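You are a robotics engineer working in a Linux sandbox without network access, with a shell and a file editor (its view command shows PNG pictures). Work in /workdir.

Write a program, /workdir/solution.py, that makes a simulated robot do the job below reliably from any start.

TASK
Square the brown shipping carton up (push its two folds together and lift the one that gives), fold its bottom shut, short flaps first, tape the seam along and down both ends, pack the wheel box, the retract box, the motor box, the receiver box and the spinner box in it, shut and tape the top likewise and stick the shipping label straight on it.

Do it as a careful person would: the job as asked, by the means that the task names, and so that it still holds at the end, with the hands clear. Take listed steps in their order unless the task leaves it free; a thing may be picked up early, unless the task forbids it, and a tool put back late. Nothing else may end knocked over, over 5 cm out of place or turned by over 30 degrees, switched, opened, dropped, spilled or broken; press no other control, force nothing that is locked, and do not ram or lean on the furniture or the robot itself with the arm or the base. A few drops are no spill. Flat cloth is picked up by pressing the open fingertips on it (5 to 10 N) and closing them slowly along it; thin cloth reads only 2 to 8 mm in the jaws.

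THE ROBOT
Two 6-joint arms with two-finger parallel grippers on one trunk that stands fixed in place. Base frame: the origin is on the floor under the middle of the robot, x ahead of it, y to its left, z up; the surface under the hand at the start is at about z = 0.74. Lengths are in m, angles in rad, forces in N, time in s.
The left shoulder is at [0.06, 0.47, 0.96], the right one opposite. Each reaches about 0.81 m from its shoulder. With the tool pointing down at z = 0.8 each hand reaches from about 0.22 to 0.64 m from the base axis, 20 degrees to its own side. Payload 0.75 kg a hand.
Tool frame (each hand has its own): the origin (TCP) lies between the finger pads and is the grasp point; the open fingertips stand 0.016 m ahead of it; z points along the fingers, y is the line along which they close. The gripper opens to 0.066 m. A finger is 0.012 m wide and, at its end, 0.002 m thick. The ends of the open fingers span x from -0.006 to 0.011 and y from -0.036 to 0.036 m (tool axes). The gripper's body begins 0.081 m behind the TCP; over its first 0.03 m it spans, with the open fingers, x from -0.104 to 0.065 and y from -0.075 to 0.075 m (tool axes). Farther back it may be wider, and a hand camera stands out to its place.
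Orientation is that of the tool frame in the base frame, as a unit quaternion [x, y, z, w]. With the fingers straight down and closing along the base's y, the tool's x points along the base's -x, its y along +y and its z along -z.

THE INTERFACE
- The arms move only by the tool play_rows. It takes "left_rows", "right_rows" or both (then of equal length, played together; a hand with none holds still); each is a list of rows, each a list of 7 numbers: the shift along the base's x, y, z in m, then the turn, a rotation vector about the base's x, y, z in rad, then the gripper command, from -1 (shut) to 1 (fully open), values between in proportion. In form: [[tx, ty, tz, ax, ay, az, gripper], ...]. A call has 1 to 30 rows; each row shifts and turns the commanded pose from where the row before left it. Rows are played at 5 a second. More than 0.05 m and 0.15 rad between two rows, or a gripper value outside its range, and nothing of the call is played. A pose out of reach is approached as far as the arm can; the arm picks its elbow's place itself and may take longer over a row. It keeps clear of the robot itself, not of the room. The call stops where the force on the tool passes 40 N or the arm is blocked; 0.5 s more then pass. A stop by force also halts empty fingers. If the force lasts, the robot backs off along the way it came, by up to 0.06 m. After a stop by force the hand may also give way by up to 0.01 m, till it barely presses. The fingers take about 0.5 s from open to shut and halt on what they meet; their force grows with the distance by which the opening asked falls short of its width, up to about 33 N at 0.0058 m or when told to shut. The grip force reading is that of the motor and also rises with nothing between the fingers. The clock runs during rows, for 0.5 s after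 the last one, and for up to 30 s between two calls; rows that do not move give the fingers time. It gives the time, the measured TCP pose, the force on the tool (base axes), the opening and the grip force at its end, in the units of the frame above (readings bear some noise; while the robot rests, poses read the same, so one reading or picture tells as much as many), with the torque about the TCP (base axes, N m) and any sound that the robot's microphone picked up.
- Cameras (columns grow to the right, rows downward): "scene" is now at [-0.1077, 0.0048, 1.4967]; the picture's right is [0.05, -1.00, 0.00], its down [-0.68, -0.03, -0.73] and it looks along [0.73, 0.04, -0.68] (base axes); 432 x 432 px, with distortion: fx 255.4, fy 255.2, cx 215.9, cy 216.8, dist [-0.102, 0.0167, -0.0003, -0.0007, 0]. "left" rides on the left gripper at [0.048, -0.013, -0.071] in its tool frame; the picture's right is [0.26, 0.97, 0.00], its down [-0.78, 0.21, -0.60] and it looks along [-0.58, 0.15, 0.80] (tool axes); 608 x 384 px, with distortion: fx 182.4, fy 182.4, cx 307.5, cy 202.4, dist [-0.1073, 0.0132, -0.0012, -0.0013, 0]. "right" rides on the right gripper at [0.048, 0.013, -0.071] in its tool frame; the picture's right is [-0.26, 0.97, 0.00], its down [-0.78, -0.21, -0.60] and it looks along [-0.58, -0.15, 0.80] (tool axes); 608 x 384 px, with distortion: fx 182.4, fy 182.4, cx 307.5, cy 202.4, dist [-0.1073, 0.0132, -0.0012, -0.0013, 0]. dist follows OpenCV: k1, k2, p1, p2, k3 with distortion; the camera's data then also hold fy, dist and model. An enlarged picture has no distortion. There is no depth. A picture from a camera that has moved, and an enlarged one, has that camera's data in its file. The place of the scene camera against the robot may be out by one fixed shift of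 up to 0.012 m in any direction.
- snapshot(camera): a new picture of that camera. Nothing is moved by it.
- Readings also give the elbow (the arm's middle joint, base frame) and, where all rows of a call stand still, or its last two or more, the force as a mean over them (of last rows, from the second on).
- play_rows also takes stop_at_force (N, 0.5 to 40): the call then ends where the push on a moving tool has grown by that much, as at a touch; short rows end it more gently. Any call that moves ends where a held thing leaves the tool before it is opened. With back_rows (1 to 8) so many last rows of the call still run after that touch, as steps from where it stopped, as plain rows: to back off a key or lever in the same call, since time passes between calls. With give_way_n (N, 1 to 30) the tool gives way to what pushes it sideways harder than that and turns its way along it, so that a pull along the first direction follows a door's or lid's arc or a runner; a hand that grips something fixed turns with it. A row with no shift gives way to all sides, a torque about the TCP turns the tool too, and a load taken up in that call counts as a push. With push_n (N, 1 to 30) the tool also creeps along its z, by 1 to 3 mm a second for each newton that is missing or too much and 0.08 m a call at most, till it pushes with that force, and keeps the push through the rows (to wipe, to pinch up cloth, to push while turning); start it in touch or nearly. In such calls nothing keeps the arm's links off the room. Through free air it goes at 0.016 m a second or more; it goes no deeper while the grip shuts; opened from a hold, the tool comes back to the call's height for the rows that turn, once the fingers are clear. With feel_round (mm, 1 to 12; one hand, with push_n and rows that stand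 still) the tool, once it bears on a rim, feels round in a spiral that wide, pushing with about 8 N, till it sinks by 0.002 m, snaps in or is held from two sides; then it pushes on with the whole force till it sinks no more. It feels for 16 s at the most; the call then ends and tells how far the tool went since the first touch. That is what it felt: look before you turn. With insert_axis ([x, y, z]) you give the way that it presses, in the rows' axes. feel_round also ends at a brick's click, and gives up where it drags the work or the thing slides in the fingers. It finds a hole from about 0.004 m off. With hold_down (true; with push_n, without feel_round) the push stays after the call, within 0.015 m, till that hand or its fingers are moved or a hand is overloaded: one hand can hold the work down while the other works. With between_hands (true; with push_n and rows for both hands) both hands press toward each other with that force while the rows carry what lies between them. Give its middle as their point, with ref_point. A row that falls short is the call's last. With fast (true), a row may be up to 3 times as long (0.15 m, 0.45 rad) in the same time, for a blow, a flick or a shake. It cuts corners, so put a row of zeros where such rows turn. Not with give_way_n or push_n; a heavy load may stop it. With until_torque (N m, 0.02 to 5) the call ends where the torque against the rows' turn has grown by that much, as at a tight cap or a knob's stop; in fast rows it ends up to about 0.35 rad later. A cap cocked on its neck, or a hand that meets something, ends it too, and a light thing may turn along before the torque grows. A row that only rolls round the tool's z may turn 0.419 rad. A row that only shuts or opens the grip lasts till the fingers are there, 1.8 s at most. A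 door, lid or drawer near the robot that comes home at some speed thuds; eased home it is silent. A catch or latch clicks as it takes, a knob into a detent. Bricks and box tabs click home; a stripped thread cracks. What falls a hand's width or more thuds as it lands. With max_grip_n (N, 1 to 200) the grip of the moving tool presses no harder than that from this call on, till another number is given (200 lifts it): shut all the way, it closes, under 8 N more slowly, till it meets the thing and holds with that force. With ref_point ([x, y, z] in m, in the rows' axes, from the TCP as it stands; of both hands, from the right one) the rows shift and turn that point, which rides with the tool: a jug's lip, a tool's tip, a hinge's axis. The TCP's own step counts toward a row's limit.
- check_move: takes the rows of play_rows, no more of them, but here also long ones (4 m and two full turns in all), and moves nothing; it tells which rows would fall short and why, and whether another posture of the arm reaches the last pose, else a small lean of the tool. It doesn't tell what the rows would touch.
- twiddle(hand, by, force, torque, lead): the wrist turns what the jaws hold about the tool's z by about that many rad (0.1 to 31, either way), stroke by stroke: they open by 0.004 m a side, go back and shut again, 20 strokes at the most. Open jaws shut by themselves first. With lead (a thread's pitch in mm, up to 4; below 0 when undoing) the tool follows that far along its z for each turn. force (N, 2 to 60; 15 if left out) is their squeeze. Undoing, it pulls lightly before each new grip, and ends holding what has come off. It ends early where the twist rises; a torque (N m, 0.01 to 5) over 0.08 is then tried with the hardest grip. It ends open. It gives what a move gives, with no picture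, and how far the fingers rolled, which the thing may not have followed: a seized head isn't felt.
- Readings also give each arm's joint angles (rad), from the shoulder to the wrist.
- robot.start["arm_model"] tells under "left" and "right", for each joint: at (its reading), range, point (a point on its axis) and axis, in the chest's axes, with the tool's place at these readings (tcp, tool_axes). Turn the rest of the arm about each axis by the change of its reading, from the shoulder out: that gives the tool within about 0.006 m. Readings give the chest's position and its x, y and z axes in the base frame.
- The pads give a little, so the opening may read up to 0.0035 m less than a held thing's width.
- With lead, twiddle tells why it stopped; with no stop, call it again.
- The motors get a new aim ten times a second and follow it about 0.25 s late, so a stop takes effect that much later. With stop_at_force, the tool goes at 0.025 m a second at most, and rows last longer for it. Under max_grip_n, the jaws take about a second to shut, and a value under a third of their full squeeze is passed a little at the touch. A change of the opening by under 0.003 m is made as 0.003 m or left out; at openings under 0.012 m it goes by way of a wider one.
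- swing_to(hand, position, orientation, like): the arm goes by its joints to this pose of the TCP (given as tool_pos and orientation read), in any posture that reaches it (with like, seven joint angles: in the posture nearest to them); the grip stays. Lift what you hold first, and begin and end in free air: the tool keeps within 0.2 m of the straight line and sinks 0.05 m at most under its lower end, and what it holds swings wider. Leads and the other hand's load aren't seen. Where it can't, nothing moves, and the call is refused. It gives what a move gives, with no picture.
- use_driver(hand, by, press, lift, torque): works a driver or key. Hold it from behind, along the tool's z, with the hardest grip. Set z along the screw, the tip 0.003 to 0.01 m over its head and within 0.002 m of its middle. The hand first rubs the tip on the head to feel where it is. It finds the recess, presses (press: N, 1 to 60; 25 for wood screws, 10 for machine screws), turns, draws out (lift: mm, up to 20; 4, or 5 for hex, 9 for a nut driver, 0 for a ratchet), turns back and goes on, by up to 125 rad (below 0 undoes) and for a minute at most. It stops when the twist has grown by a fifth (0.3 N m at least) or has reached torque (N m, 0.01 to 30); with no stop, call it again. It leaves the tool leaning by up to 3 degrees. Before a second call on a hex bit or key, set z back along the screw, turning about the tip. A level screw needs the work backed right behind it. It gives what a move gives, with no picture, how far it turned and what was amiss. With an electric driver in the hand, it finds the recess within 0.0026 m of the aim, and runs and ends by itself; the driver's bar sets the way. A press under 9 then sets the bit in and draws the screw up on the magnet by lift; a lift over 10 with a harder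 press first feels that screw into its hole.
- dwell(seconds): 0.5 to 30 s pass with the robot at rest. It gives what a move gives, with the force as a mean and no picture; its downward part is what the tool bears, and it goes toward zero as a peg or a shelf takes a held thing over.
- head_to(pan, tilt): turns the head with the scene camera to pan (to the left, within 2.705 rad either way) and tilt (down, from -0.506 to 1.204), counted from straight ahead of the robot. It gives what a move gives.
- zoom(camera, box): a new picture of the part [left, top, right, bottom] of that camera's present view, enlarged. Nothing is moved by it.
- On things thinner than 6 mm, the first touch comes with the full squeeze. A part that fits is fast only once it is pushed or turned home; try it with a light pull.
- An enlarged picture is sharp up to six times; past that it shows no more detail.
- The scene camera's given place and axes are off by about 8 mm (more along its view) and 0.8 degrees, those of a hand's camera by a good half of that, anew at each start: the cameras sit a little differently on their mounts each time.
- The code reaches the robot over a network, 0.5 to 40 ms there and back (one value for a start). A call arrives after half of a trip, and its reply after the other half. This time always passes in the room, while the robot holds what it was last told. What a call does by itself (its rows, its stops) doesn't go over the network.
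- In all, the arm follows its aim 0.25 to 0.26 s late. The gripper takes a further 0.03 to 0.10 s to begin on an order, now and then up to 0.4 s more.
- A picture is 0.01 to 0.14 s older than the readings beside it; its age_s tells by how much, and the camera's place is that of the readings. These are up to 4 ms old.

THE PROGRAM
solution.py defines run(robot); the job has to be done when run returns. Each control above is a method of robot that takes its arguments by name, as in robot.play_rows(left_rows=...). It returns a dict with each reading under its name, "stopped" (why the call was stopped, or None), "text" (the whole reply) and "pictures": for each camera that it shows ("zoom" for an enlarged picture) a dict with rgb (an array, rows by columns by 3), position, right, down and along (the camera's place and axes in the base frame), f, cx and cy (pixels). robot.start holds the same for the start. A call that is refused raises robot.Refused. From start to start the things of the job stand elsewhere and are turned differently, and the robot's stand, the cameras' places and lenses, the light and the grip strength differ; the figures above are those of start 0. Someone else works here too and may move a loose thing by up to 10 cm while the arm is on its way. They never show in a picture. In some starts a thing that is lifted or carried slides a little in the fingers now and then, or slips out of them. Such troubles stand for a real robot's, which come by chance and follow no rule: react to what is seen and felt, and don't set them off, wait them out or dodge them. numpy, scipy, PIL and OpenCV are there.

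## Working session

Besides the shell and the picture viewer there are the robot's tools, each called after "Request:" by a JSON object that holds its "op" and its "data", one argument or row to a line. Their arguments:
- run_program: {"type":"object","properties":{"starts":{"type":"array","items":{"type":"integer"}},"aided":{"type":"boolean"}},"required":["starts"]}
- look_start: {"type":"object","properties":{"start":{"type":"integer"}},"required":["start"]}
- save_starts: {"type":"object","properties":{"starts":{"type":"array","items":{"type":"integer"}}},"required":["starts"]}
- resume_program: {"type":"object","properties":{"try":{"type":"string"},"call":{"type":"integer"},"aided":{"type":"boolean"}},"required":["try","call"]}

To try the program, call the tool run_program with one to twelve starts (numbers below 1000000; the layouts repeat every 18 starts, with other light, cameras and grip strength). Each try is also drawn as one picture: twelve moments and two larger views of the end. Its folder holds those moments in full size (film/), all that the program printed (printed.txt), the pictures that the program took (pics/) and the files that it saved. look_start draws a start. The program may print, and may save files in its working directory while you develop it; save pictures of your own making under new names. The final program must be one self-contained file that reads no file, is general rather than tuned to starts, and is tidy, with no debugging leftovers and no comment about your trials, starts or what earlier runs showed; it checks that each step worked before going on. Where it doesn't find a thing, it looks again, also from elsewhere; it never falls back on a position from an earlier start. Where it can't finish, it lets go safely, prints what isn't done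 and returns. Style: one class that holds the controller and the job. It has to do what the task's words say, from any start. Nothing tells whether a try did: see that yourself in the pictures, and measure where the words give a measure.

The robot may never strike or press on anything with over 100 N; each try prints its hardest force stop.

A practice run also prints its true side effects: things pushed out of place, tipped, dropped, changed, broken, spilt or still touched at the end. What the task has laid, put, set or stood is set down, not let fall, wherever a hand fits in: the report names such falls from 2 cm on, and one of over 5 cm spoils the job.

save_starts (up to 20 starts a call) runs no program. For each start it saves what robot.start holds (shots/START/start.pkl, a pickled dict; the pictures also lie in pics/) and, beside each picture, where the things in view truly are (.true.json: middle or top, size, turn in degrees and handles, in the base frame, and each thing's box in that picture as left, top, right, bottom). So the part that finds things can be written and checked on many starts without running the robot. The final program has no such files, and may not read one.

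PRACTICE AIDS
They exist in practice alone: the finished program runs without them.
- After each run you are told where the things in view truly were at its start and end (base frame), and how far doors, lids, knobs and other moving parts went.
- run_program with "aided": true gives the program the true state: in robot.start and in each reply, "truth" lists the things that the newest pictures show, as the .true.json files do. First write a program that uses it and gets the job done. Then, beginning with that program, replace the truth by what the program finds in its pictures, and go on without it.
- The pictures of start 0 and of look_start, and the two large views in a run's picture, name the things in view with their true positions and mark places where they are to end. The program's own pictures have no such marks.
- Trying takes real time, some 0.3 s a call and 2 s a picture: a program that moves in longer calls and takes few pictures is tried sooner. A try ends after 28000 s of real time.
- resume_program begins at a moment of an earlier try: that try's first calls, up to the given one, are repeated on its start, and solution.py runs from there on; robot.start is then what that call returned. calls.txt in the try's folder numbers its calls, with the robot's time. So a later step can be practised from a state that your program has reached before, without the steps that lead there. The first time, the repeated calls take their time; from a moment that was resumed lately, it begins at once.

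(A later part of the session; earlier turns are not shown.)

```bash
cd /workdir; cat src/b_vision.py; sed -n '27,196p' src/e_carton.py
```

```text
# Carton: half its inner length, width and height, the flaps' length and the board's thickness.
LONG, WIDE, TALL, FLAP, BOARD = 0.12, 0.085, 0.0467, 0.085, 0.004
DIAGONAL = bearing(vec(LONG + BOARD, WIDE + BOARD))
BOXES = {'wheel': vec(0.085, 0.054, 0.03), 'retract': vec(0.08, 0.048, 0.032), 'motor': vec(0.075, 0.054, 0.04),
         'receiver': vec(0.066, 0.044, 0.024), 'spinner': vec(0.056, 0.054, 0.042)}
LABEL = vec(0.114, 0.076, 0.0004)
LABEL_LEVEL = TABLE + 0.075
LABEL_GRASP = tip_at(X * (0.011 - LABEL[0] / 2), turn(Z, -30) @ frame(X, y=Z))
ROLL = vec(-0.1085, 0.058, 0)
GUN_CENTRE, GUN_WEIGHT = vec(-0.12, 0.045, 0), 3.5
GUN_PINCH, GUN_LEAN = vec(-0.19, 0.0335, -0.016), 42
GUN_TAIL, GUN_NOSE = vec(-0.255, 0.0335, 0), vec(0.01, 0.0335, -0.029)
CARD_RGB = vec(0.6, 0.47, 0.32)

# Colours: hue and its spread in degrees, least and most saturation, least brightness.
COLOURS = {'warm': (31, 22, 0.2, 0.7, 0.2), 'carton': (31, 11, 0.3, 0.64, 0.08), 'tape': (34, 9, 0.62, 1.1, 0.12), 'gun': (3, 12, 0.27, 1.1, 0.12),
           'wheel': (48, 8, 0.55, 1.1, 0.2), 'retract': (40, 100, -1, 0.17, 0.27), 'motor': (219, 10, 0.48, 1.1, 0.08),
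           'receiver': (140, 30, 0.27, 1.1, 0.08), 'spinner': (355, 23, 0.3, 1.1, 0.1), 'label': (40, 100, -1, 0.17, 0.45),
           'shaded white': (40, 100, -1, 0.3, 0.16)}
FINGERS = np.array([[[x, y * side, z] for xs, ys, z in (((-0.003, 0.009), (0.033, 0.035), 0.015),
                                                        ((-0.006, 0.0155), (0.033, 0.044), -0.013))
                     for x in xs for y in ys] for side in (-1, 1)])
CUBE = np.array([[i, j, k] for i in (-0.5, 0.5) for j in (-0.5, 0.5) for k in (-0.5, 0.5)])


def block(middle, *edges):
    return middle + CUBE @ np.array(edges)


def slab(start, end, rise, thickness):
    """A board that stands on the line from start to end."""
    return block((start + end + rise + thickness) / 2, end - start, rise, thickness)


def disc(middle, radius, height):
    return np.array([middle + heading(a) * radius + Z * height * k for a in range(0, 360, 15) for k in (-0.5, 0.5)])


def placed(pose, solids):
    return pose[0] + solids @ pose[1].T


def flat_pose(x, y, yaw, z):
    return vec(x, y, z), turn(Z, yaw)


def gun_layers(plate_up=False):
    """The tape gun's coloured parts: origin in the roller, z along it, the handle towards -x, a steel plate at -z."""
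    handle = np.tile(block(vec(-0.2355, 0.0335, 0), X * 0.121, Y * 0.022, Z * 0.028), (6, 1))
    ribbon = np.tile(slab(vec(-0.06, 0.085, -0.024), vec(-0.006, -0.008, -0.024), Z * 0.048, X * 0.001), (6, 1))
    core, roll = disc(ROLL + Z * (-0.025 if plate_up else 0.025), 0.038, 0.001), disc(ROLL, 0.055, 0.048)
    if plate_up:
        core, roll = np.maximum([core, roll], vec(-1, 0.066, -1))
    return [(np.array([handle, core]), ['gun']), (np.array([handle, roll] + [ribbon] * (not plate_up)), ['gun', 'tape'])]


def overturned(lay):
    return lay[1][2, 2] < 0


def face_up(lay):
    """The gun's pose, or the one with the handle in the same place and the plate down."""
    return compose(lay, (Y * 2 * GUN_TAIL[1], turn(X, 180))) if overturned(lay) else lay


def tail_grasp(lay, angle, lean=0, side=1):
    """The hand's pose on the tail of the gun that lay thus and is tipped up over its nose."""
    return compose(lay, (GUN_NOSE + turn(Y, angle) @ (GUN_TAIL - GUN_NOSE), leaning(-X * lean, x=X * side)))


def gun_grasp(lay, lean=GUN_LEAN):
    """The hand's pose on the gun that lies thus."""
    return compose(lay, tip_at(GUN_PINCH, leaning(-X * lean, x=X)))


def cramped(lay):
    """Whether the gun that lies thus is too near the trunk for the leaning hand."""
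    return placed(lay, GUN_PINCH)[0] < 0.365


def alike(lay, other):
    return np.linalg.norm(placed(lay, GUN_CENTRE) - placed(other, GUN_CENTRE)) < 0.02 and np.linalg.norm(offset(lay, other)[3:]) < 0.175


def box_layers(name):
    return [(CUBE[None] * BOXES[name], [name])]


def clearance(points, things):
    """How far points on the table keep from things, given by their place and size."""
    return min((np.abs((points[..., :2] - place[:2]) @ turn(Z, place[2])[:2, :2]) - size[:2] / 2).max(-1).min()
               for place, size in things)


def finger_room(place, things):
    """The room that the things leave for the open fingers beside a box."""
    return clearance(placed(flat_pose(*place), CUBE * vec(0.03, 0.08, 0)), things)


def label_solids(droop):
    """The label in three parts, hanging from its -x end."""
    parts = [turn(Y, droop * k) @ X * LABEL[0] / 3 for k in (0, 1, 1.3)]
    ends = np.cumsum([-X * LABEL[0] / 2] + parts, axis=0)
    return np.array([block(end + part / 2, part, Y * LABEL[1], Z * LABEL[2]) for end, part in zip(ends, parts)])


def carton_solids(shear, upper, lower):
    """Walls and flaps, x along the seam and z along the tube. Flaps go right, far, left, near; 90 is shut."""
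    across = heading(shear) * WIDE
    corners = [-X * LONG - across, X * LONG - across, X * LONG + across, -X * LONG + across]
    solids = []
    for i, (a, b) in enumerate(zip(corners, corners[1:] + corners[:1])):
        along = unit(b - a)
        out = np.cross(along, Z)
        solids.append(slab(a - Z * TALL, b - Z * TALL, 2 * TALL * Z, out * BOARD))
        for up, angle in ((Z, upper[i]), (-Z, lower[i])):
            hinge = up * (TALL + BOARD * (i % 2 == 0))
            solids.append(slab(a + hinge + along * 0.003, b + hinge - along * 0.003,
                               FLAP * (up * cos(angle) - out * sin(angle)), BOARD * (out * cos(angle) + up * sin(angle))))
    return np.array(solids)


def carton_pose(stance, x, y, seam, shear):
    """Lying, its upper flaps point to the left of the way `seam`; on stilts, it stands on its lower flaps."""
    if stance == 'lying':
        return vec(x, y, TABLE + BOARD + WIDE * sin(shear)), turn(Z, seam) @ turn(X, -90)
    return vec(x, y, TABLE + TALL + BOARD + (FLAP if stance == 'on stilts' else BOARD)), turn(Z, seam)


def make_view(picture, gain):
    rgb, f = picture['rgb'], vec(picture['f'], picture.get('fy', picture['f']))
    centre = vec(picture['cx'], picture['cy'])
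    if picture.get('dist') is not None:
        rgb = cv2.undistort(rgb, np.array([[f[0], 0, centre[0]], [0, f[1], centre[1]], Z]), np.array(picture['dist']))
    axes = np.column_stack([picture['right'], picture['down'], picture['along']])
    rgb = rgb.astype(np.float32) / 255
    overexposed = (rgb[..., np.argmin(gain)] > 0.96) & (rgb.min(axis=2) > 0.72)
    rgb[overexposed] = (rgb[overexposed] * gain).max(axis=1, keepdims=True) / gain
    return tinted({'rgb': cv2.GaussianBlur(rgb, (0, 0), 0.7), 'f': f, 'centre': centre, 'pose': (np.array(picture['position']), axes)}, gain)


def tinted(view, gain):
    rgb = (view['rgb'] * gain).astype(np.float32)
    h, s, v = cv2.split(cv2.cvtColor(rgb, cv2.COLOR_RGB2HSV))
    return dict(view, rgb=rgb, hsv=(np.where(s < 0.075, 40, h), s, v))


def whitened(view):
    """The view with its white parts at a set brightness."""
    h, s, v = view['hsv']
    return tinted(view, 0.8 / max(0.3, np.percentile(v * (s < 0.17), 98)))


def eye(view, bias, slip):
    """Where the camera truly was, given the joints' errors and its own error on its mount."""
    pose = view['mount'][0] + slip[:3], spin(slip[3:]) @ view['mount'][1]
    return compose(forward(view['camera'], view['joints'] + bias), pose) if view['camera'] in HANDS else pose


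def project(view, points):
    seen = (points - view['pose'][0]) @ view['pose'][1]
    return view['centre'] + view['f'] * seen[..., :2] / np.maximum(seen[..., 2:], 0.01)


def likeness(view, *colours, dark=0, hiding=()):
    """1 where the view has one of the colours, 0 or `dark` where other things or the dark robot may hide them, else -1."""
    h, s, v = view['hsv']
    like = np.where((s < 0.3) & (v < 0.26) | (v < 0.08), dark, -1).astype(np.float32)
    for colour in (*hiding, *colours):
        hue, spread, pale, rich, dim = COLOURS[colour]
        like[(np.abs(wrap(h - hue)) < spread) & (s > pale) & (s < rich) & (v > dim)] = colour in colours
    return like


def paint(drawing, shape):
    cover = np.zeros(shape, np.uint8)
    for solid in np.clip(drawing * 16, -1e6, 1e6).astype(np.int32):
        cv2.fillConvexPoly(cover, cv2.convexHull(solid), 1, shift=4)
    return cover


def sample(image, pixels):
    return map_coordinates(image, [pixels[..., 1], pixels[..., 0]], order=1)


def trace(view, like, drawing, reach):
    """Match points of the drawn solids' common outline with edges of the coloured area near them."""
    marks = []
    for k, solid in enumerate(drawing):
        hull = cv2.convexHull(solid.astype(np.float32), returnPoints=False).ravel()
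        for i, j in zip(hull, np.roll(hull, -1)):
            count = min(200, round(np.linalg.norm(solid[j] - solid[i]) / 5))
            marks += [(k, i, j, (n + 0.5) / count) for n in range(count)]
    marks = np.reshape(marks, (-1, 4))
    (k, i, j), t = marks[:, :3].T.astype(int), marks[:, 3:]
    points, along = drawing[k, i] * (1 - t) + drawing[k, j] * t, drawing[k, j] - drawing[k, i]
    normals = along[:, ::-1] * vec(1, -1) / np.linalg.norm(along, axis=1, keepdims=True)
    cover = paint(drawing, like.shape).astype(np.float32)
    outer = (sample(cover, points + 2 * normals) + sample(cover, points + 5 * normals) < 0.2) \
        & (sample(cover, points - normals) > 0.5)
    span = np.arange(-reach - 3, reach + 3.1, 0.5)
    lines = points[:, None] + normals[:, None] * span[:, None]
    kind = sample(like, lines)
    rgb = np.stack([sample(view['rgb'][..., c], lines) for c in range(3)], -1)
    strength = np.linalg.norm(rgb[:, 7:-5] - rgb[:, 5:-7], axis=2) * (kind[:, :-12] > 0.5) * (kind[:, 12:] < -0.5)
    strength = strength * (1 - 0.5 * (span[6:-6] / reach) ** 2)
    found = outer & (strength.max(1) > 0.01)
    edges = lines[np.arange(len(lines)), 6 + strength.argmax(1)]
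    open_to_view = outer & (np.abs(kind[:, [0, -1]]).min(1) > 0.5)
    return (k[found], i[found], j[found], t[found], normals[found], edges[found]), (found | open_to_view).sum()


def overlay(draw, guess, spread, likes):
    """Roughly the parameters for which the drawn solids cover most of the coloured area and least else."""
    small = [like[::2, ::2] for like in likes]

    def score(x):
        return sum(like[paint(d / 2, like.shape) > 0].sum() for like, d in zip(small, draw(x)))

    x, best = guess, score(guess)
    for size in (1, 0.5, 0.25, 0.12, 0.06):
        for _ in range(12):
            before = best
            for step in np.r_[np.diag(spread), -np.diag(spread)] * size:
                if (new := score(x + step)) > best:
                    x, best = x + step, new
            if best == before:
                break
    return x, best


def fit(draw, x, guess, spread, views, likes, reaches):
    """The parameters that lay the outlines on the edges, and the share of the outlines that then has an edge."""
    for reach in reaches:
        traces = [trace(*seen, reach) for seen in zip(views, likes, draw(x))]

        def errors(x):
            gaps = [((d[k, i] * (1 - t) + d[k, j] * t - edges) * normals).sum(1)
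                    for d, ((k, i, j, t, normals, edges), _) in zip(draw(x), traces)]
            gaps = np.concatenate(gaps)
            return np.r_[gaps / (1 + (3 * gaps / reach) ** 2) ** 0.25, 2 * (x - guess) / spread]

        result = least_squares(errors, x, x_scale=spread, max_nfev=6)
        x = result.x
    near = np.abs(result.fun[:-len(x)]) < 1.3
    return x, near.sum() / max(20, sum(count for _, count in traces))


    def slide_flat(self, goal):
        """Press two fingertips on the flat carton and slide it, the tips trailing."""
        def spots(place):
            return {h: vec(*place[:2], TABLE + 0.01) + heading(place[2]) * 0.13 * SIDE[h] for h in HANDS}

        def ways():
            return {h: unit(spots(goal)[h] - spots(self.place)[h]) for h in HANDS}

        def tips(place, rise):
            return {h: tip_at(p + Z * rise, leaning(ways()[h] * vec(15, 8, 0), x=-X)) for h, p in spots(place).items()}

        self.jaws.update(left=-1, right=-1)
        self.hover(lambda: tips(self.place, 0.055 + 2 * WIDE * sin(self.place[3])))
        self.glide(0.015, **tips(self.place, 0.008))
        self.settle(*HANDS)
        self.glide(0.01, {h: -Z * 5 for h in HANDS}, **tips(self.place, 0))
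        self.glide(0.008, {h: ways()[h] * 5 - Z * 5 for h in HANDS}, **tips(goal, 0))
        self.rise(0.86, *HANDS)
        self.place[:3] = goal
        self.survey(['scene'], shear=10 if self.place[3] > 5 else 0)

    def pop_open(self, height):
        """Push the two folds together at their creases, lift the right one and lead it up till the walls stand square.

        The fingers first sweep the place beside the folds clear and feel for the table there.
        """
        def tips(shear, share=0.0, gap=0.0, rise=0.0):
            c, d, W = self.axes()
            fold = c + d * (LONG + WIDE - 0.11 * share) + W * (0.02 - 0.015 * share) + Z * rise
            other = fold - d * 2 * (LONG + WIDE * cos(shear)) + Z * (height + 2 * WIDE * (sin(shear) - sin(2)))
            lean, upright = np.interp(shear, [60, 88], [20, 42]), not 0 <= gap <= 0.004
            level = table['left'] + np.interp(shear, [45, 58], [0.003, 0.005])
            return {'left': tip_at(fold + d * (0.003 + gap) + Z * level, leaning(d * (lean - 10 * upright), x=W), 0.003),
                    'right': tip_at(other - d * (0.003 + gap) + Z * table['right'], leaning(-d * (25 - 13 * upright), x=W), 0.003)}

        def squeeze(force, lift, *shears, share=0.0):
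            d = self.axes()[1]
            push = {'left': -d * force, 'right': d * force + Z * lift}
            self.glide(0.011, push, **in_step([tips(shear, share) for shear in shears]))

        def gives():
            squeeze(3, 0, 2)
            squeeze(7, 0, 2)
            flat = self.span()
            for shear, force in ((9, 8), (15, 11), (24, 12), (31, 12), (32, 16)):
                if not 2 * (LONG + WIDE) - 0.009 < flat < self.span() + 0.06:
                    return False
                squeeze(force, 2, shear)
                if shear > 30 and flat - 0.06 < self.span() < flat - 0.007:
                    return True
            return False

        table = dict.fromkeys(HANDS, TABLE)
        self.jaws.update(left=-1, right=-1)
        self.hover(lambda: tips(2, 0, -0.025, 0.07))
        self.glide(0.02, **tips(2, 0, -0.025, 0.017))
        self.glide(0.012, left=tips(2, 0, 0.014, 0.017)['left'], right=tips(2, 0, 0.03, 0.017)['right'])
        self.glide(0.012, **tips(2, 0, 0.014, 0.013))
        self.settle(*HANDS, tries=2)
        onto_table = {h: [tips(2, 0, 0.014, rise)[h]] * 2 for h, rise in zip(HANDS, (-0.006, -0.012))}
        self.glide(0.006, dict.fromkeys(HANDS, -Z * 5), **onto_table)
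        table = {h: np.clip(placed(self.pose(h), Z * TIP)[2], TABLE - 0.002, TABLE + 0.0015) for h in HANDS}
        self.relax(*HANDS)
        self.glide(0.008, **in_step([tips(2, 0, 0.014, 0.003), tips(2, 0, 0.003)]))
        self.settle(*HANDS, within=0.0012, tries=3)
        try:
            if gives():
                for shear, force, share in ((45, 8, 0), (58, 6, 0), (58, 5, 1), (75, 5, 1), (90, 4.5, 1)):
                    squeeze(force, 1, shear, share=share)
                squeeze(1.5, 0, 75, 60, 45, 33, share=1)
                self.place += np.r_[-self.axes()[1][:2] * 0.1, 0, 24]
            else:
                squeeze(2, 0, 2)
        finally:
            self.jaws['right'] = -0.6
            self.glide(0.01, **{h: shifted(self.target(h), self.axes()[1] * 0.025 * SIDE[h] + Z * 0.004) for h in HANDS})
        self.leave_folds()

    def leave_folds(self):
        """The right fingertip may stick in its crease, so the left one waits just over the carton to strip it off."""
        c, d, W = self.axes()
        over = c - d * 0.06 + W * 0.02 + Z * (TABLE + 0.02 + 2 * WIDE * sin(self.place[3] + 6))
        guard = tip_at(over, leaning(d * 40 + W * 12, x=W))
        self.rise(over[2] + 0.06, 'left')
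        self.glide(left=[shifted(guard, Z * 0.04), guard])
        self.rise(1.0, 'right')
        self.rise(0.95, 'left')
        self.park(*HANDS)
        self.survey(shear=20)

    def stand_up(self):
        """Take the lying carton by the flap of its top wall, draw it nearer and tip it up over its far edge.

        That presses it flat, so it hangs free for a moment and springs open before it is set down.
        """
        def grasp(depth, rise):
            c, d, W = self.axes()
            edge = c + W * (half - depth) - d * aside + Z * (TABLE + height + rise)
            return tip_at(edge, turn(d, 40) @ frame(heading(self.place[2] - 65), y=-Z))

        def tipped(angle, rise=0.0):
            x, y, seam = self.place[:3] + (STAND_PLACE - X * (half + height / 2) - self.place[:3]) * min(angle / 55, 1)
            d, W, pitch = heading(seam), heading(seam + 90), max(angle + 6, 40)
            foot = vec(x, y, TABLE - 0.004 + rise) - W * half - d * aside
            hinge = foot + turn(d, angle) @ (W * (2 * half - FLAP) + Z * height)
            return tip_at(hinge + turn(d, pitch) @ W * (FLAP - 0.022), turn(d, pitch) @ frame(heading(seam - 65), y=-Z))

        half, aside = TALL + BOARD + FLAP, 0.02 * cos(self.place[3])
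        self.jaws['right'] = 1
        height = 1.5 * BOARD + 2 * WIDE * sin(self.place[3])
        self.hover(lambda: {'right': grasp(-0.01, 0.1)})
        self.expected = [('on stilts', np.r_[STAND_PLACE, self.place[3]], self.upper, self.lower)]
        self.glide(0.02, right=grasp(0.004, 0.015))
        self.settle('right')
        self.glide(0.015, right=grasp(0.028, -0.004))
        self.jaws['right'] = -1
        self.glide(0.008, right=grasp(0.028, 0.028))
        self.relax('right')
        self.glide(0.02, right=[tipped(angle, max(0, angle - 30) * 0.0006) for angle in (15, 30, 45, 55, 65, 75, 83, 90)])
        self.glide(0.006, right=tipped(90, 0.025))
        self.settle('right', within=0.004, tries=2)
        self.glide(0.006, right=tipped(90, -0.002))
        self.grip(right=0.3)
        self.glide(right=shifted(tipped(90), tipped(90)[1] @ Z * -0.05))
        self.park('right')
        self.tell_apart()

    def twist_square(self):
        """Take the short flaps and bend the walls' creases past square, so that they spring back to square.

        Each short flap is tilted in while its corner with the near long flap is open, lest it catch on that flap's end.
        """
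        def grasps(place, radius, **tilts):
            c, d, u = vec(*place[:2], self.middle()[2] + TALL), heading(place[2]), heading(place[2] + place[3])
            axes = {h: turn(u, -tilts.get(h, 0) * SIDE[h]) for h in HANDS}
            reach = d * LONG - u * 0.01 + np.cross(u, Z) * BOARD / 2
            return {h: tip_at(c + reach * SIDE[h] + axes[h] @ Z * radius, axes[h] @ frame(-Z, x=u)) for h in HANDS}

        self.jaws.update(left=0.3, right=0.3)
        self.hover(lambda: grasps(self.place, 0.113))
        self.settle(*HANDS, within=0.003)
        self.glide(0.015, **grasps(self.place, 0.053))
        self.grip(left=-1, right=-1)
        if min(map(self.gap, HANDS)) > 0.0012:
            stages = ((60, 0, 0), (72, 0, 9), (95, 0, 9), (115, 0, 9), (130, 9, 9), (150, 9, 9), (150, 9, 9), (120, 9, 9), (92, 9, 9))
            self.glide(0.02, **in_step([grasps(np.r_[STAND_PLACE, shear], 0.058, left=a, right=b) for shear, a, b in stages]))
            self.place, self.upper[1::2] = np.r_[STAND_PLACE, 90], 6
            self.grip(left=0.3, right=0.3)
            self.glide(**grasps(self.place, 0.11))
        self.grip(left=0.3, right=0.3)
        self.rise(1.05, *HANDS)
        self.park(*HANDS)
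        self.survey(shear=15, flaps=3)

    def square_up(self):
        flat = vec(FLAT_X, np.clip(placed(self.find_gun(), ROLL)[1] - 0.32, 0.01, 0.06), 90)
        heights = itertools.cycle((0.0091, 0.008, 0.0102))
        for _ in range(14):
            x, y, seam, shear = self.place
            if self.stance == 'on stilts':
                if shear > 82:
                    return
                self.twist_square()
            elif shear > 18 and 0.435 < x < 0.52 and -0.14 < y < 0.02 and abs(seam - 90) < 20:
                self.stand_up()
            elif shear < 18 and self.near(*flat, 0.015):
                self.pop_open(next(heights))
            else:
                self.slide_flat(flat)
        raise RuntimeError('the carton does not open and stand square')
```

```bash
cd /workdir && ls src dev && cat dev/final.sh && wc -l src/*.py && diff -r src src_135 && echo same; awk 'length>130 {print FILENAME": "FNR": "length}' src/*.py
```

```text
dev:
at.sh
base.py
bh.py
bx.py
c2.py
calib.pkl
calib.py
calib2.py
core.py
dry.py
dv.py
e1.py
e10.py
e11.py
e12.py
e13.py
e14.py
e15.py
e16.py
e17.py
e2.py
e3.py
e4.py
e5.py
e6.py
e7.py
e8.py
e9.py
ed.py
f1.py
f2.py
f3.py
f4.py
f5.py
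f6.py
f7.py
f8.py
f9.py
fc.py
fe.py
final.sh
ft.py
fu.py
full.py
fuzz.py
fv.py
fw.py
g.py
gq.py
hq.py
hs.py
kin.py
lab.py
last.sh
lay.py
lb.py
lg.py
lq.py
lr.py
lr2.py
m1.py
m2.py
m3.py
m4.py
m5.py
m6.py
m7.py
m8.py
mk.sh
mont.py
n1.py
n2.py
n3.py
n4.py
n5.py
n6.py
n7.py
n8.py
off.py
p1.py
pops.py
pr.sh
q1.py
q2.py
rect.py
res.sh
sh.sh
srch.py
st.py
sum.sh
sysid.py
sysid2.py
sysid3.py
sysid4.py
t1.py
t10.py
t11.py
t2.py
t3.py
t4.py
t5.py
t6.py
t7.py
t8.py
t9.py
walls.py
whole.sh
x1.py

src:
a_geometry.py
b_vision.py
c_arms.py
d_sight.py
e_carton.py
f_tape.py
g_pack.py
h_label.py
y_job.py
z_run.py
#!/bin/bash
cd /workdir; cat src/*.py > solution.py; python3 -c "import ast;ast.parse(open('solution.py').read())"; python3 -m pyflakes solution.py 2>/dev/null; wc solution.py; md5sum solution.py
  173 src/a_geometry.py
  248 src/b_vision.py
  243 src/c_arms.py
  157 src/d_sight.py
  444 src/e_carton.py
  261 src/f_tape.py
  229 src/g_pack.py
  116 src/h_label.py
   61 src/y_job.py
    4 src/z_run.py
 1936 total
same
src/b_vision.py: 16: 147
src/b_vision.py: 82: 136
src/b_vision.py: 139: 141
src/c_arms.py: 21: 133
src/e_carton.py: 60: 131
src/e_carton.py: 171: 134
src/e_carton.py: 432: 131
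src/f_tape.py: 39: 133
src/f_tape.py: 74: 140
src/f_tape.py: 104: 140
src/f_tape.py: 169: 147
src/f_tape.py: 179: 132
src/g_pack.py: 83: 140
src/g_pack.py: 178: 139
src/h_label.py: 49: 132
src/y_job.py: 42: 144
```

```bash
cd /workdir && awk 'length>130 {print FILENAME":"FNR":"$0}' src/*.py
```

```text
src/b_vision.py:16:COLOURS = {'warm': (31, 22, 0.2, 0.7, 0.2), 'carton': (31, 11, 0.3, 0.64, 0.08), 'tape': (34, 9, 0.62, 1.1, 0.12), 'gun': (3, 12, 0.27, 1.1, 0.12),
src/b_vision.py:82:    return np.linalg.norm(placed(lay, GUN_CENTRE) - placed(other, GUN_CENTRE)) < 0.02 and np.linalg.norm(offset(lay, other)[3:]) < 0.175
src/b_vision.py:139:    return tinted({'rgb': cv2.GaussianBlur(rgb, (0, 0), 0.7), 'f': f, 'centre': centre, 'pose': (np.array(picture['position']), axes)}, gain)
src/c_arms.py:21:                     [0.55, -0.04, 2.2, 0.52, 0.51, -1.02], [0.75, 0.17, 1.9, 0.0, 0.67, 0.22], [0.65, 0.09, 2.0, -0.05, 0.66, 1.36],
src/e_carton.py:60:                    'right': tip_at(other - d * (0.003 + gap) + Z * table['right'], leaning(-d * (25 - 13 * upright), x=W), 0.003)}
src/e_carton.py:171:            stages = ((60, 0, 0), (72, 0, 9), (95, 0, 9), (115, 0, 9), (130, 9, 9), (150, 9, 9), (150, 9, 9), (120, 9, 9), (92, 9, 9))
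src/e_carton.py:432:                           + [(z, -180, lean) for z, lean in ((0.93, -12), (0.89, -25), (0.86, -38), (0.835, -38), (0.808, -38))]):
src/f_tape.py:39:            last, lay = lay, lay if overturned(lay) else self.fit_gun('left', *placed(lay, ROLL)[:2], [bearing(lay[1] @ X)], [False])
src/f_tape.py:74:            self.glide(0.02, left=[shifted(tail_grasp(lay, angle, side=-1), Z * rise) for angle, rise in ((25, 0), (50, 0.01), (75, 0.06))])
src/f_tape.py:104:                for angle, x, share, rise in ((20, 0.57, 0.4, 0.012), (40, 0.535, 0.8, 0.025), (60, 0.465, 1, 0.045), (70, 0.375, 1, 0.12))]
src/f_tape.py:169:        self.glide(left=[self.roller(*mark) for mark in ((-0.1, 0.02, 85, 0.19), (-0.17, 0, 95, 0.12), (-0.16, -0.025, 104), (-0.15, -0.04, 111))])
src/f_tape.py:179:            self.roll((wall, rise - 18, 106, 3.5, 1), (wall, rise - 7, 104, 3, 1), (-103, rise, 102, 0.5, 1), (-103, 25, 102, 0, 0))
src/g_pack.py:83:            return (min(self.box_reach(name, goal), 0.012) + min(finger_room(goal, things), 0.018) + 3 * min(clearance(swept, things), 0.01)
src/g_pack.py:178:            self.glide(right=[hand(along, lean, level + 0.03), hand(*sinking, max(level + 0.04, rim - 0.075)), hand(0.0, 28, rim + 0.035)])
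src/h_label.py:49:        self.glide(0.01, left=[shifted(hand(0), away * share + Z * rise) for share, rise in ((1, 0.005), (1.1, 0.04), (1.1, 0.09))])
src/y_job.py:42:                'folding the bottom': [[self.start_short_flaps], [self.fold_short_flaps], [self.bring_to_tape_place], [self.crease_long_flaps]],
```

```bash
cd /workdir && cat src/y_job.py src/z_run.py src/c_arms.py
```

```text
    # The job

    def bring_to_tape_place(self):
        move, within = (self.carry, 0.015) if self.upper[2] < 30 and not self.packed else (self.slide_by_corners, 0.02)
        self.insist(lambda: move(TAPE_PLACE), lambda: self.near(*TAPE_PLACE, within), 'the carton is not where it is taped')

    def let_go(self):
        """Put back what the hands hold and take them out of the way."""
        if free := [h for h in HANDS if not self.laden(h)]:
            self.grip(**{h: min(1, self.gap(h) / 0.033 - 0.4) for h in free})
        self.rise(1.06, *HANDS)
        if self.box:
            self.return_box()
        self.park('right')
        if self.gun:
            self.rise(1.15, 'left')
        if self.gun_home:
            self.return_gun()
        self.park('left')

    def recover(self):
        """Clear the hands away and find out how the carton stands."""
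        self.let_go()
        self.tell_apart(*FLAP_STATES if self.stance != 'lying' else ())

    def attempt(self, step, *arguments):
        """Do a step, afresh if it goes wrong; tells whether it is done."""
        for again in range(4):
            try:
                if again:
                    self.recover()
                step(*arguments)
                return True
            except (RuntimeError, self.robot.Refused) as trouble:
                print(f'Trouble: {trouble}.')
        return False

    def plan(self):
        return {'calibrating': [[self.calibrate]],
                'squaring the carton up': [[self.square_up]],
                'folding the bottom': [[self.start_short_flaps], [self.fold_short_flaps], [self.bring_to_tape_place], [self.crease_long_flaps]],
                'taping the bottom': [[self.seal]],
                'turning the carton over': [[self.turn_over], [self.bring_to_tape_place], [self.flare_long_flaps]],
                **{f'packing the {name} box': [[self.pack_box, name]] for name in BOXES},
                'folding the top': [[self.fold_top]],
                'taping the top': [[self.seal]],
                'sticking the label on': [[self.stick_label]]}

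    def work(self):
        plan = self.plan()
        for i, steps in enumerate(plan.values()):
            if not all(self.attempt(*step) for step in steps):
                print(f'Not done: {", ".join(list(plan)[i:])}.')
                try:
                    self.label = None
                    self.let_go()
                except (RuntimeError, self.robot.Refused) as trouble:
                    print(f'The hands are not clear: {trouble}.')
                return
        print('The carton is packed, taped and labelled.')


def run(robot):
    Packer(robot).work()


# Where the carton is worked on: x, y and the way of its seam.
FLAT_X = 0.445
STAND_PLACE = vec(0.375, 0.02, 90)
TAPE_PLACE = vec(0.37, 0.06, 41)
TURN_PLACE = vec(0.38, 0.02, 47)

# Two stacks that leave the near short flap room to swing. For each box: the box under it, how far behind
# its middle it is held, and its middle along the seam with the hand's lean, as it sinks and as it is let go.
STOWAGE = {'wheel': (None, 0.016, (0.04, 28), (0.072, 30)), 'retract': ('wheel', 0.016, (0.04, 28), (0.072, 30)),
           'motor': (None, 0.0, (-0.022, 15), (-0.008, 18)), 'receiver': ('retract', 0.012, (0.04, 28), (0.072, 31)),
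           'spinner': ('motor', 0.0, (-0.012, 18), (0.007, 18))}

# Angles that the right, far, left and near flap may spring back to; the last three are left by a fold that has failed.
FLAP_STATES = np.array([[0, 0, 0, 0], [0, 35, 0, 35], [0, 95, 0, 95], [48, 90, 48, 90], [90, 90, 90, 90], [-15, 0, -15, 0],
                        [48, 90, 0, 90], [0, 90, 48, 90], [0, 55, 0, 90]], float)

# Joint angles from which the hand cameras look at the flat carton.
OUTLOOKS = np.array([[0.5, 0.6, 1.0, 0.35, 1.7, -0.3], [0.0, 0.33, 1.7, 0.74, 1.38, -1.36], [0.27, 0.34, 1.76, 0.68, 1.11, -2.1],
                     [0.55, -0.04, 2.2, 0.52, 0.51, -1.02], [0.75, 0.17, 1.9, 0.0, 0.67, 0.22], [0.65, 0.09, 2.0, -0.05, 0.66, 1.36],
                     [1.1, 0.06, 1.76, -0.55, 1.17, 1.13], [0.62, 0.5, 1.1, -0.08, 1.62, 1.3]])


class Packer:
    def __init__(self, robot):
        self.robot = robot
        self.now = robot.start
        self.bias = {h: np.zeros(6) for h in HANDS}  # true joint angles less their readings
        self.trim = {h: np.zeros(6) for h in HANDS}  # lead of the aim that carries the load
        self.lead = {h: np.zeros(6) for h in HANDS}  # lead of the aim that overcomes friction
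        self.aim = {h: self.reading(h) for h in HANDS}  # what the motors were last told
        self.goal = {h: self.joints(h) for h in HANDS}  # where the joints are meant to be
        self.jaws = {h: 1.0 for h in HANDS}
        self.heard = ''
        self.adrift = set()  # hands whose aim the robot has cut short
        self.gain = {c: np.ones(3) for c in CAMERAS}  # white balance
        self.slip = {c: np.zeros(6) for c in CAMERAS}  # errors of the cameras on their mounts
        self.lens = {}
        self.good_fit = 0.25  # the share of the carton's outline that has to match; more once the cameras are calibrated
        self.stance = 'lying'
        self.place = vec(0.42, 0.01, 90, 2)  # the carton's x, y, way of its seam and angle between its walls
        self.gun = None  # the tape gun's pose in the left hand
        self.gun_home = self.gun_place = None  # where it belongs while it is away, and where it was lifted from
        self.strips = []  # for each strip of tape on the seam, whether it was heard to stay whole
        self.packed = set()
        self.box = None  # the held box's name, its pose in the right hand, and the hand's pose where it picked it up
        self.label = 'on its feeder'  # later 'held', then 'laid'
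        self.upper, self.lower = np.zeros(4), np.zeros(4)  # angles of the carton's flaps
        self.expected = []  # the state that the carton is being brought into, till it is seen

    # Arms

    def call(self, name, **arguments):
        reply = getattr(self.robot, name)(**arguments)
        if 'left_tool_pos' in reply:
            self.now = reply
        if reply.get('stopped'):  # both hands are then told to stay where they are
            self.adrift = set(HANDS)
            self.aim = {h: self.reading(h) for h in HANDS}
        self.heard += ' '.join(line for line in reply['text'].splitlines() if line.startswith('heard'))
        return reply

    def reading(self, hand):
        return np.array(self.now[hand + '_tool_pos']), Rotation.from_quat(self.now[hand + '_orientation']).as_matrix()

    def joints(self, hand):
        return np.delete(self.now[hand + '_joint angles'], 2) + self.bias[hand]

    def pose(self, hand):
        return forward(hand, self.joints(hand))

    def target(self, hand):
        return forward(hand, self.goal[hand])

    def gap(self, hand):
        return self.now[hand + '_finger_gap']

    def laden(self, hand):
        return self.box if hand == 'right' else self.gun or self.label == 'held'

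    def span(self):
        """The distance between the two hands' fingertips."""
        left, right = (placed(self.pose(h), Z * TIP) for h in HANDS)
        return np.linalg.norm(left - right)

    def solve(self, hand, pose):
        """Joint angles for the pose, or for one a little short of it where the arm is stretched."""
        for most in np.arange(0.603, 0.55, -0.003):
            reached = within_reach(hand, pose, most)
            if np.linalg.norm(reached[0] - pose[0]) < 0.03 and (q := inverse(hand, reached)) is not None:
                return q
        raise RuntimeError(f'the {hand} hand cannot reach {pose[0].round(3)}')

    def drive(self, paths, push={}, again=4):
        """Play lists of joint angles, one per hand, with the leads for load and friction added.

        A nearly straight elbow is moved slowly, since its friction reads as a great force there.
        """
        rows, stages = {h: [] for h in paths}, []
        last, gaps = {h: self.joints(h) for h in paths}, {h: self.gap(h) for h in paths}
        for i in range(max(map(len, paths.values()))):
            aims, parts = {}, 1
            for h, path in paths.items():
                q = self.goal[h] = path[min(i, len(path) - 1)]
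                way = q - last[h]
                self.lead[h] = np.where(np.abs(way) > 0.002, FRICTION * np.sign(way), self.lead[h] * (i > 0))
                last[h] = q
                parts = max(parts, int(abs(way[2]) / (0.02 + 0.3 * max(q[2] - 0.5, 0) ** 2)))
                lead = self.trim[h] + self.lead[h] + self.strain(h, push.get(h, np.zeros(3)))
                aims[h] = forward(h, np.clip(q - self.bias[h] + lead, LOW, HIGH))
            parts = max(parts, *(steps(self.aim[h], aims[h], 0.049, 0.147) for h in paths))
            stages += [i] * parts
            for h in paths:
                rows[h] += [[*map(float, offset(self.aim[h], aims[h]) / parts), float(self.jaws[h])]] * parts
                self.aim[h] = aims[h]
        for first in range(0, len(stages), 30):
            reply = self.call('play_rows', **{h + '_rows': rows[h][first:first + 30] for h in paths})
            reason = reply['stopped']
            if 'hand out of reach' in reply['text']:
                self.adrift |= set(paths)
                if any(np.linalg.norm(self.reading(h)[0] - self.aim[h][0]) > 0.03 for h in paths):
                    reason = reason or 'out of reach'
            if reason:
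                self.aim.update({h: self.reading(h) for h in paths})
                row = re.search(r'row (\d+).*left the tool', reason)
                if row and again and all(self.gap(h) > 0.3 * gaps[h] - 0.0003 for h in paths):
                    i = stages[first + int(row[1]) - 1]
                    return self.drive({h: path[min(i, len(path) - 1):] for h, path in paths.items()}, push, again - 1)
                self.goal = {h: self.joints(h) for h in HANDS}
                self.relax(*HANDS)
                raise RuntimeError(f'a move was cut short ({reason})')

    def route(self, paths, shift, angle):
        """Joint angles along straight lines through lists of poses, in step for both hands."""
        paths = {h: path if isinstance(path, list) else [path] for h, path in paths.items()}
        here = {h: self.target(h) for h in paths}
        out = {h: [] for h in paths}
        for i in range(max(map(len, paths.values()))):
            there = {h: path[min(i, len(path) - 1)] for h, path in paths.items()}
            count = max(steps(here[h], there[h], shift, angle) for h in paths)
            for h in paths:
                out[h] += [self.solve(h, between(here[h], there[h], (k + 1) / count)) for k in range(count)]
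            here = there
        return out

    def glide(self, shift=0.03, push={}, **paths):
        """Move along straight lines through poses, without feedback on the way; `push` gives forces to put on."""
        self.drive(self.route(paths, shift, 0.12), push)

    def travel(self, **poses):
        """Move through free air, joint by joint, without dipping."""
        def joints_at(t):
            q = q0 + (q1 - q0) * t
            passing = forward(h, q)
            dip = between(self.target(h), forward(h, q1), t)[0][2] - passing[0][2]
            return np.r_[arm_angles(h, within_reach(h, shifted(passing, Z * dip), 0.6)), q[3:]] if dip > 0.002 else q

        paths = {}
        for h, pose in poses.items():
            q0, q1 = self.goal[h], self.solve(h, pose)
            marks = [forward(h, joints_at(t)) for t in np.linspace(0, 1, 11)]
            count = max(steps(a, b, 0.004, 0.013) for a, b in zip(marks, marks[1:]))
            paths[h] = [joints_at((k + 1) / count) for k in range(count)]
        self.drive(paths)

    def learn_load(self, hand):
        """Take over as load whatever part of the joints' lag friction cannot explain."""
        q = inverse(hand, self.aim[hand])
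        if q is not None:
            lag = q + self.bias[hand] - self.joints(hand) - self.strain(hand, np.zeros(3))
            self.trim[hand] = np.clip(np.clip(self.trim[hand], lag - FRICTION, lag + FRICTION), -MAX_TRIM, MAX_TRIM)

    def strain(self, hand, push):
        """How far the joints give under a push of the fingertips or the roller, and under the gun's weight."""
        J, R = jacobian(hand, self.goal[hand]), self.target(hand)[1]
        loads = [(Z * TIP, push)]
        if hand == 'left' and self.gun:
            loads = [(self.gun[0], push), (placed(self.gun, GUN_CENTRE), Z * GUN_WEIGHT)]
        return sum(np.r_[force, np.cross(R @ point, force)] for point, force in loads) @ J / STIFFNESS

    def relax(self, *hands):
        for h in hands:
            self.trim[h] = np.zeros(6)

    def creep(self, shift, **paths):
        """Move through poses in short steps, making up for the load."""
        route = self.route(paths, shift, shift * 10)
        for qs in zip(*route.values()):
            for h in route:
                self.learn_load(h)
            self.drive({h: [q] for h, q in zip(route, qs)})

    def miss(self, hand):
        return offset(self.target(hand), self.pose(hand))

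    def astray(self, hand):
        return np.linalg.norm(self.miss(hand) * vec(1, 1, 1, 0.1, 0.1, 0.1))

    def settle(self, *hands, within=0.002, tries=4):
        for _ in range(tries):
            late = [h for h in hands if self.astray(h) > within]
            if not late:
                return
            for h in late:
                self.learn_load(h)
            self.drive({h: [self.goal[h]] for h in late})

    def grip(self, rows=3, most=200, **jaws):
        self.jaws.update(jaws)
        self.call('play_rows', max_grip_n=most, **{h + '_rows': [[0.0] * 6 + [float(g)]] * rows for h, g in jaws.items()})

    def swing(self, hand, pose):
        """Give the motors a fresh aim."""
        q = self.goal[hand] = self.solve(hand, pose)
        self.adrift.discard(hand)
        p, R = self.aim[hand] = forward(hand, q - self.bias[hand])
        self.call('swing_to', hand=hand, position=p.tolist(), orientation=Rotation.from_matrix(R).as_quat().tolist(),
                  like=np.insert(q - self.bias[hand], 2, 0).tolist())

    def rise(self, height, *hands):
        """Lift the hands straight up; where a wrist cannot keep the hand's way, it stays as it is."""
        self.relax(*hands)
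        paths = {}
        for h in hands:
            q = self.goal[h]
            while (pose := forward(h, q))[0][2] < height - 0.01 and len(paths.setdefault(h, [])) < 15:
                pose = within_reach(h, shifted(pose, Z * min(0.04, height - pose[0][2])), max(0.57, stretch(h, pose) - 0.005))
                new = inverse(h, pose)
                q = np.r_[arm_angles(h, pose), q[3:]] if new is None or new[4] < 0.2 or np.abs(new - q).max() > 0.6 else new
                paths[h].append(q)
        if paths:
            self.drive(paths)

    def park(self, *hands):
        """Out of the way, with the hand cameras facing the middle of the table."""
        self.relax(*hands)
        self.jaws.update({h: 1 for h in hands if not self.laden(h)})
        poses = {h: (vec(0.33, 0.38 * SIDE[h], 1.06), frame(-Z, x=Y * SIDE[h])) for h in hands}
        self.travel(**poses)
        for h in hands:
            if h in self.adrift or self.astray(h) > 0.025 or np.abs(self.joints(h) - self.goal[h]).max() > 0.4:
                self.swing(h, poses[h])
```

```bash
cd /workdir && sed -n 14,19p src/b_vision.py; sed -n 80,83p src/b_vision.py; sed -n 58,61p src/e_carton.py; sed -n 430,433p src/e_carton.py; sed -n 102,105p src/f_tape.py; sed -n 82,85p src/g_pack.py; cat dev/ed.py
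```

```text
# Colours: hue and its spread in degrees, least and most saturation, least brightness.
COLOURS = {'warm': (31, 22, 0.2, 0.7, 0.2), 'carton': (31, 11, 0.3, 0.64, 0.08), 'tape': (34, 9, 0.62, 1.1, 0.12), 'gun': (3, 12, 0.27, 1.1, 0.12),
           'wheel': (48, 8, 0.55, 1.1, 0.2), 'retract': (40, 100, -1, 0.17, 0.27), 'motor': (219, 10, 0.48, 1.1, 0.08),
           'receiver': (140, 30, 0.27, 1.1, 0.08), 'spinner': (355, 23, 0.3, 1.1, 0.1), 'label': (40, 100, -1, 0.17, 0.45),
           'shaded white': (40, 100, -1, 0.3, 0.16)}

def alike(lay, other):
    return np.linalg.norm(placed(lay, GUN_CENTRE) - placed(other, GUN_CENTRE)) < 0.02 and np.linalg.norm(offset(lay, other)[3:]) < 0.175

            level = table['left'] + np.interp(shear, [45, 58], [0.003, 0.005])
            return {'left': tip_at(fold + d * (0.003 + gap) + Z * level, leaning(d * (lean - 10 * upright), x=W), 0.003),
                    'right': tip_at(other - d * (0.003 + gap) + Z * table['right'], leaning(-d * (25 - 13 * upright), x=W), 0.003)}

        squeeze(self.place, (0.9, 0, 45), shift=0.015)
        for z, *turned in ([(0.97, 0, lean) for lean in (45, 30, 15)] + [(0.97, -roll, 0) for roll in range(0, 181, 30)]
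                           + [(z, -180, lean) for z, lean in ((0.93, -12), (0.89, -25), (0.86, -38), (0.835, -38), (0.808, -38))]):
            if not squeeze(TURN_PLACE, (z, *turned), shift=0.03 if z > 0.81 else 0.006):
        p, R = self.gun_place
        return [gun_grasp((p + vec((x - p[0]) * share, 0, max(rise, least)), R @ turn(Y, angle)))
                for angle, x, share, rise in ((20, 0.57, 0.4, 0.012), (40, 0.535, 0.8, 0.025), (60, 0.465, 1, 0.045), (70, 0.375, 1, 0.12))]

            swept = placed(flat_pose(*place), outline) + shift * vec(0.3, 0.65, 1)[:, None, None]
            return (min(self.box_reach(name, goal), 0.012) + min(finger_room(goal, things), 0.018) + 3 * min(clearance(swept, things), 0.01)
                    + 3 * min(goal[0] - 0.27, goal[1] + 0.48, 0) - 0.05 * np.linalg.norm(shift))

def sub(f,a,b,n=1):
    p='/workdir/src/'+f+'.py'; s=open(p).read()
    assert s.count(a)>=1,(f,a[:60]); assert n==0 or s.count(a)==n,(f,s.count(a),a[:60])
    open(p,'w').write(s.replace(a,b))
def cut(f,a,b,new):
    p='/workdir/src/'+f+'.py'; s=open(p).read(); i=s.index(a); j=s.index(b,i+1) if b else len(s)
    open(p,'w').write(s[:i]+new+s[j:])
```

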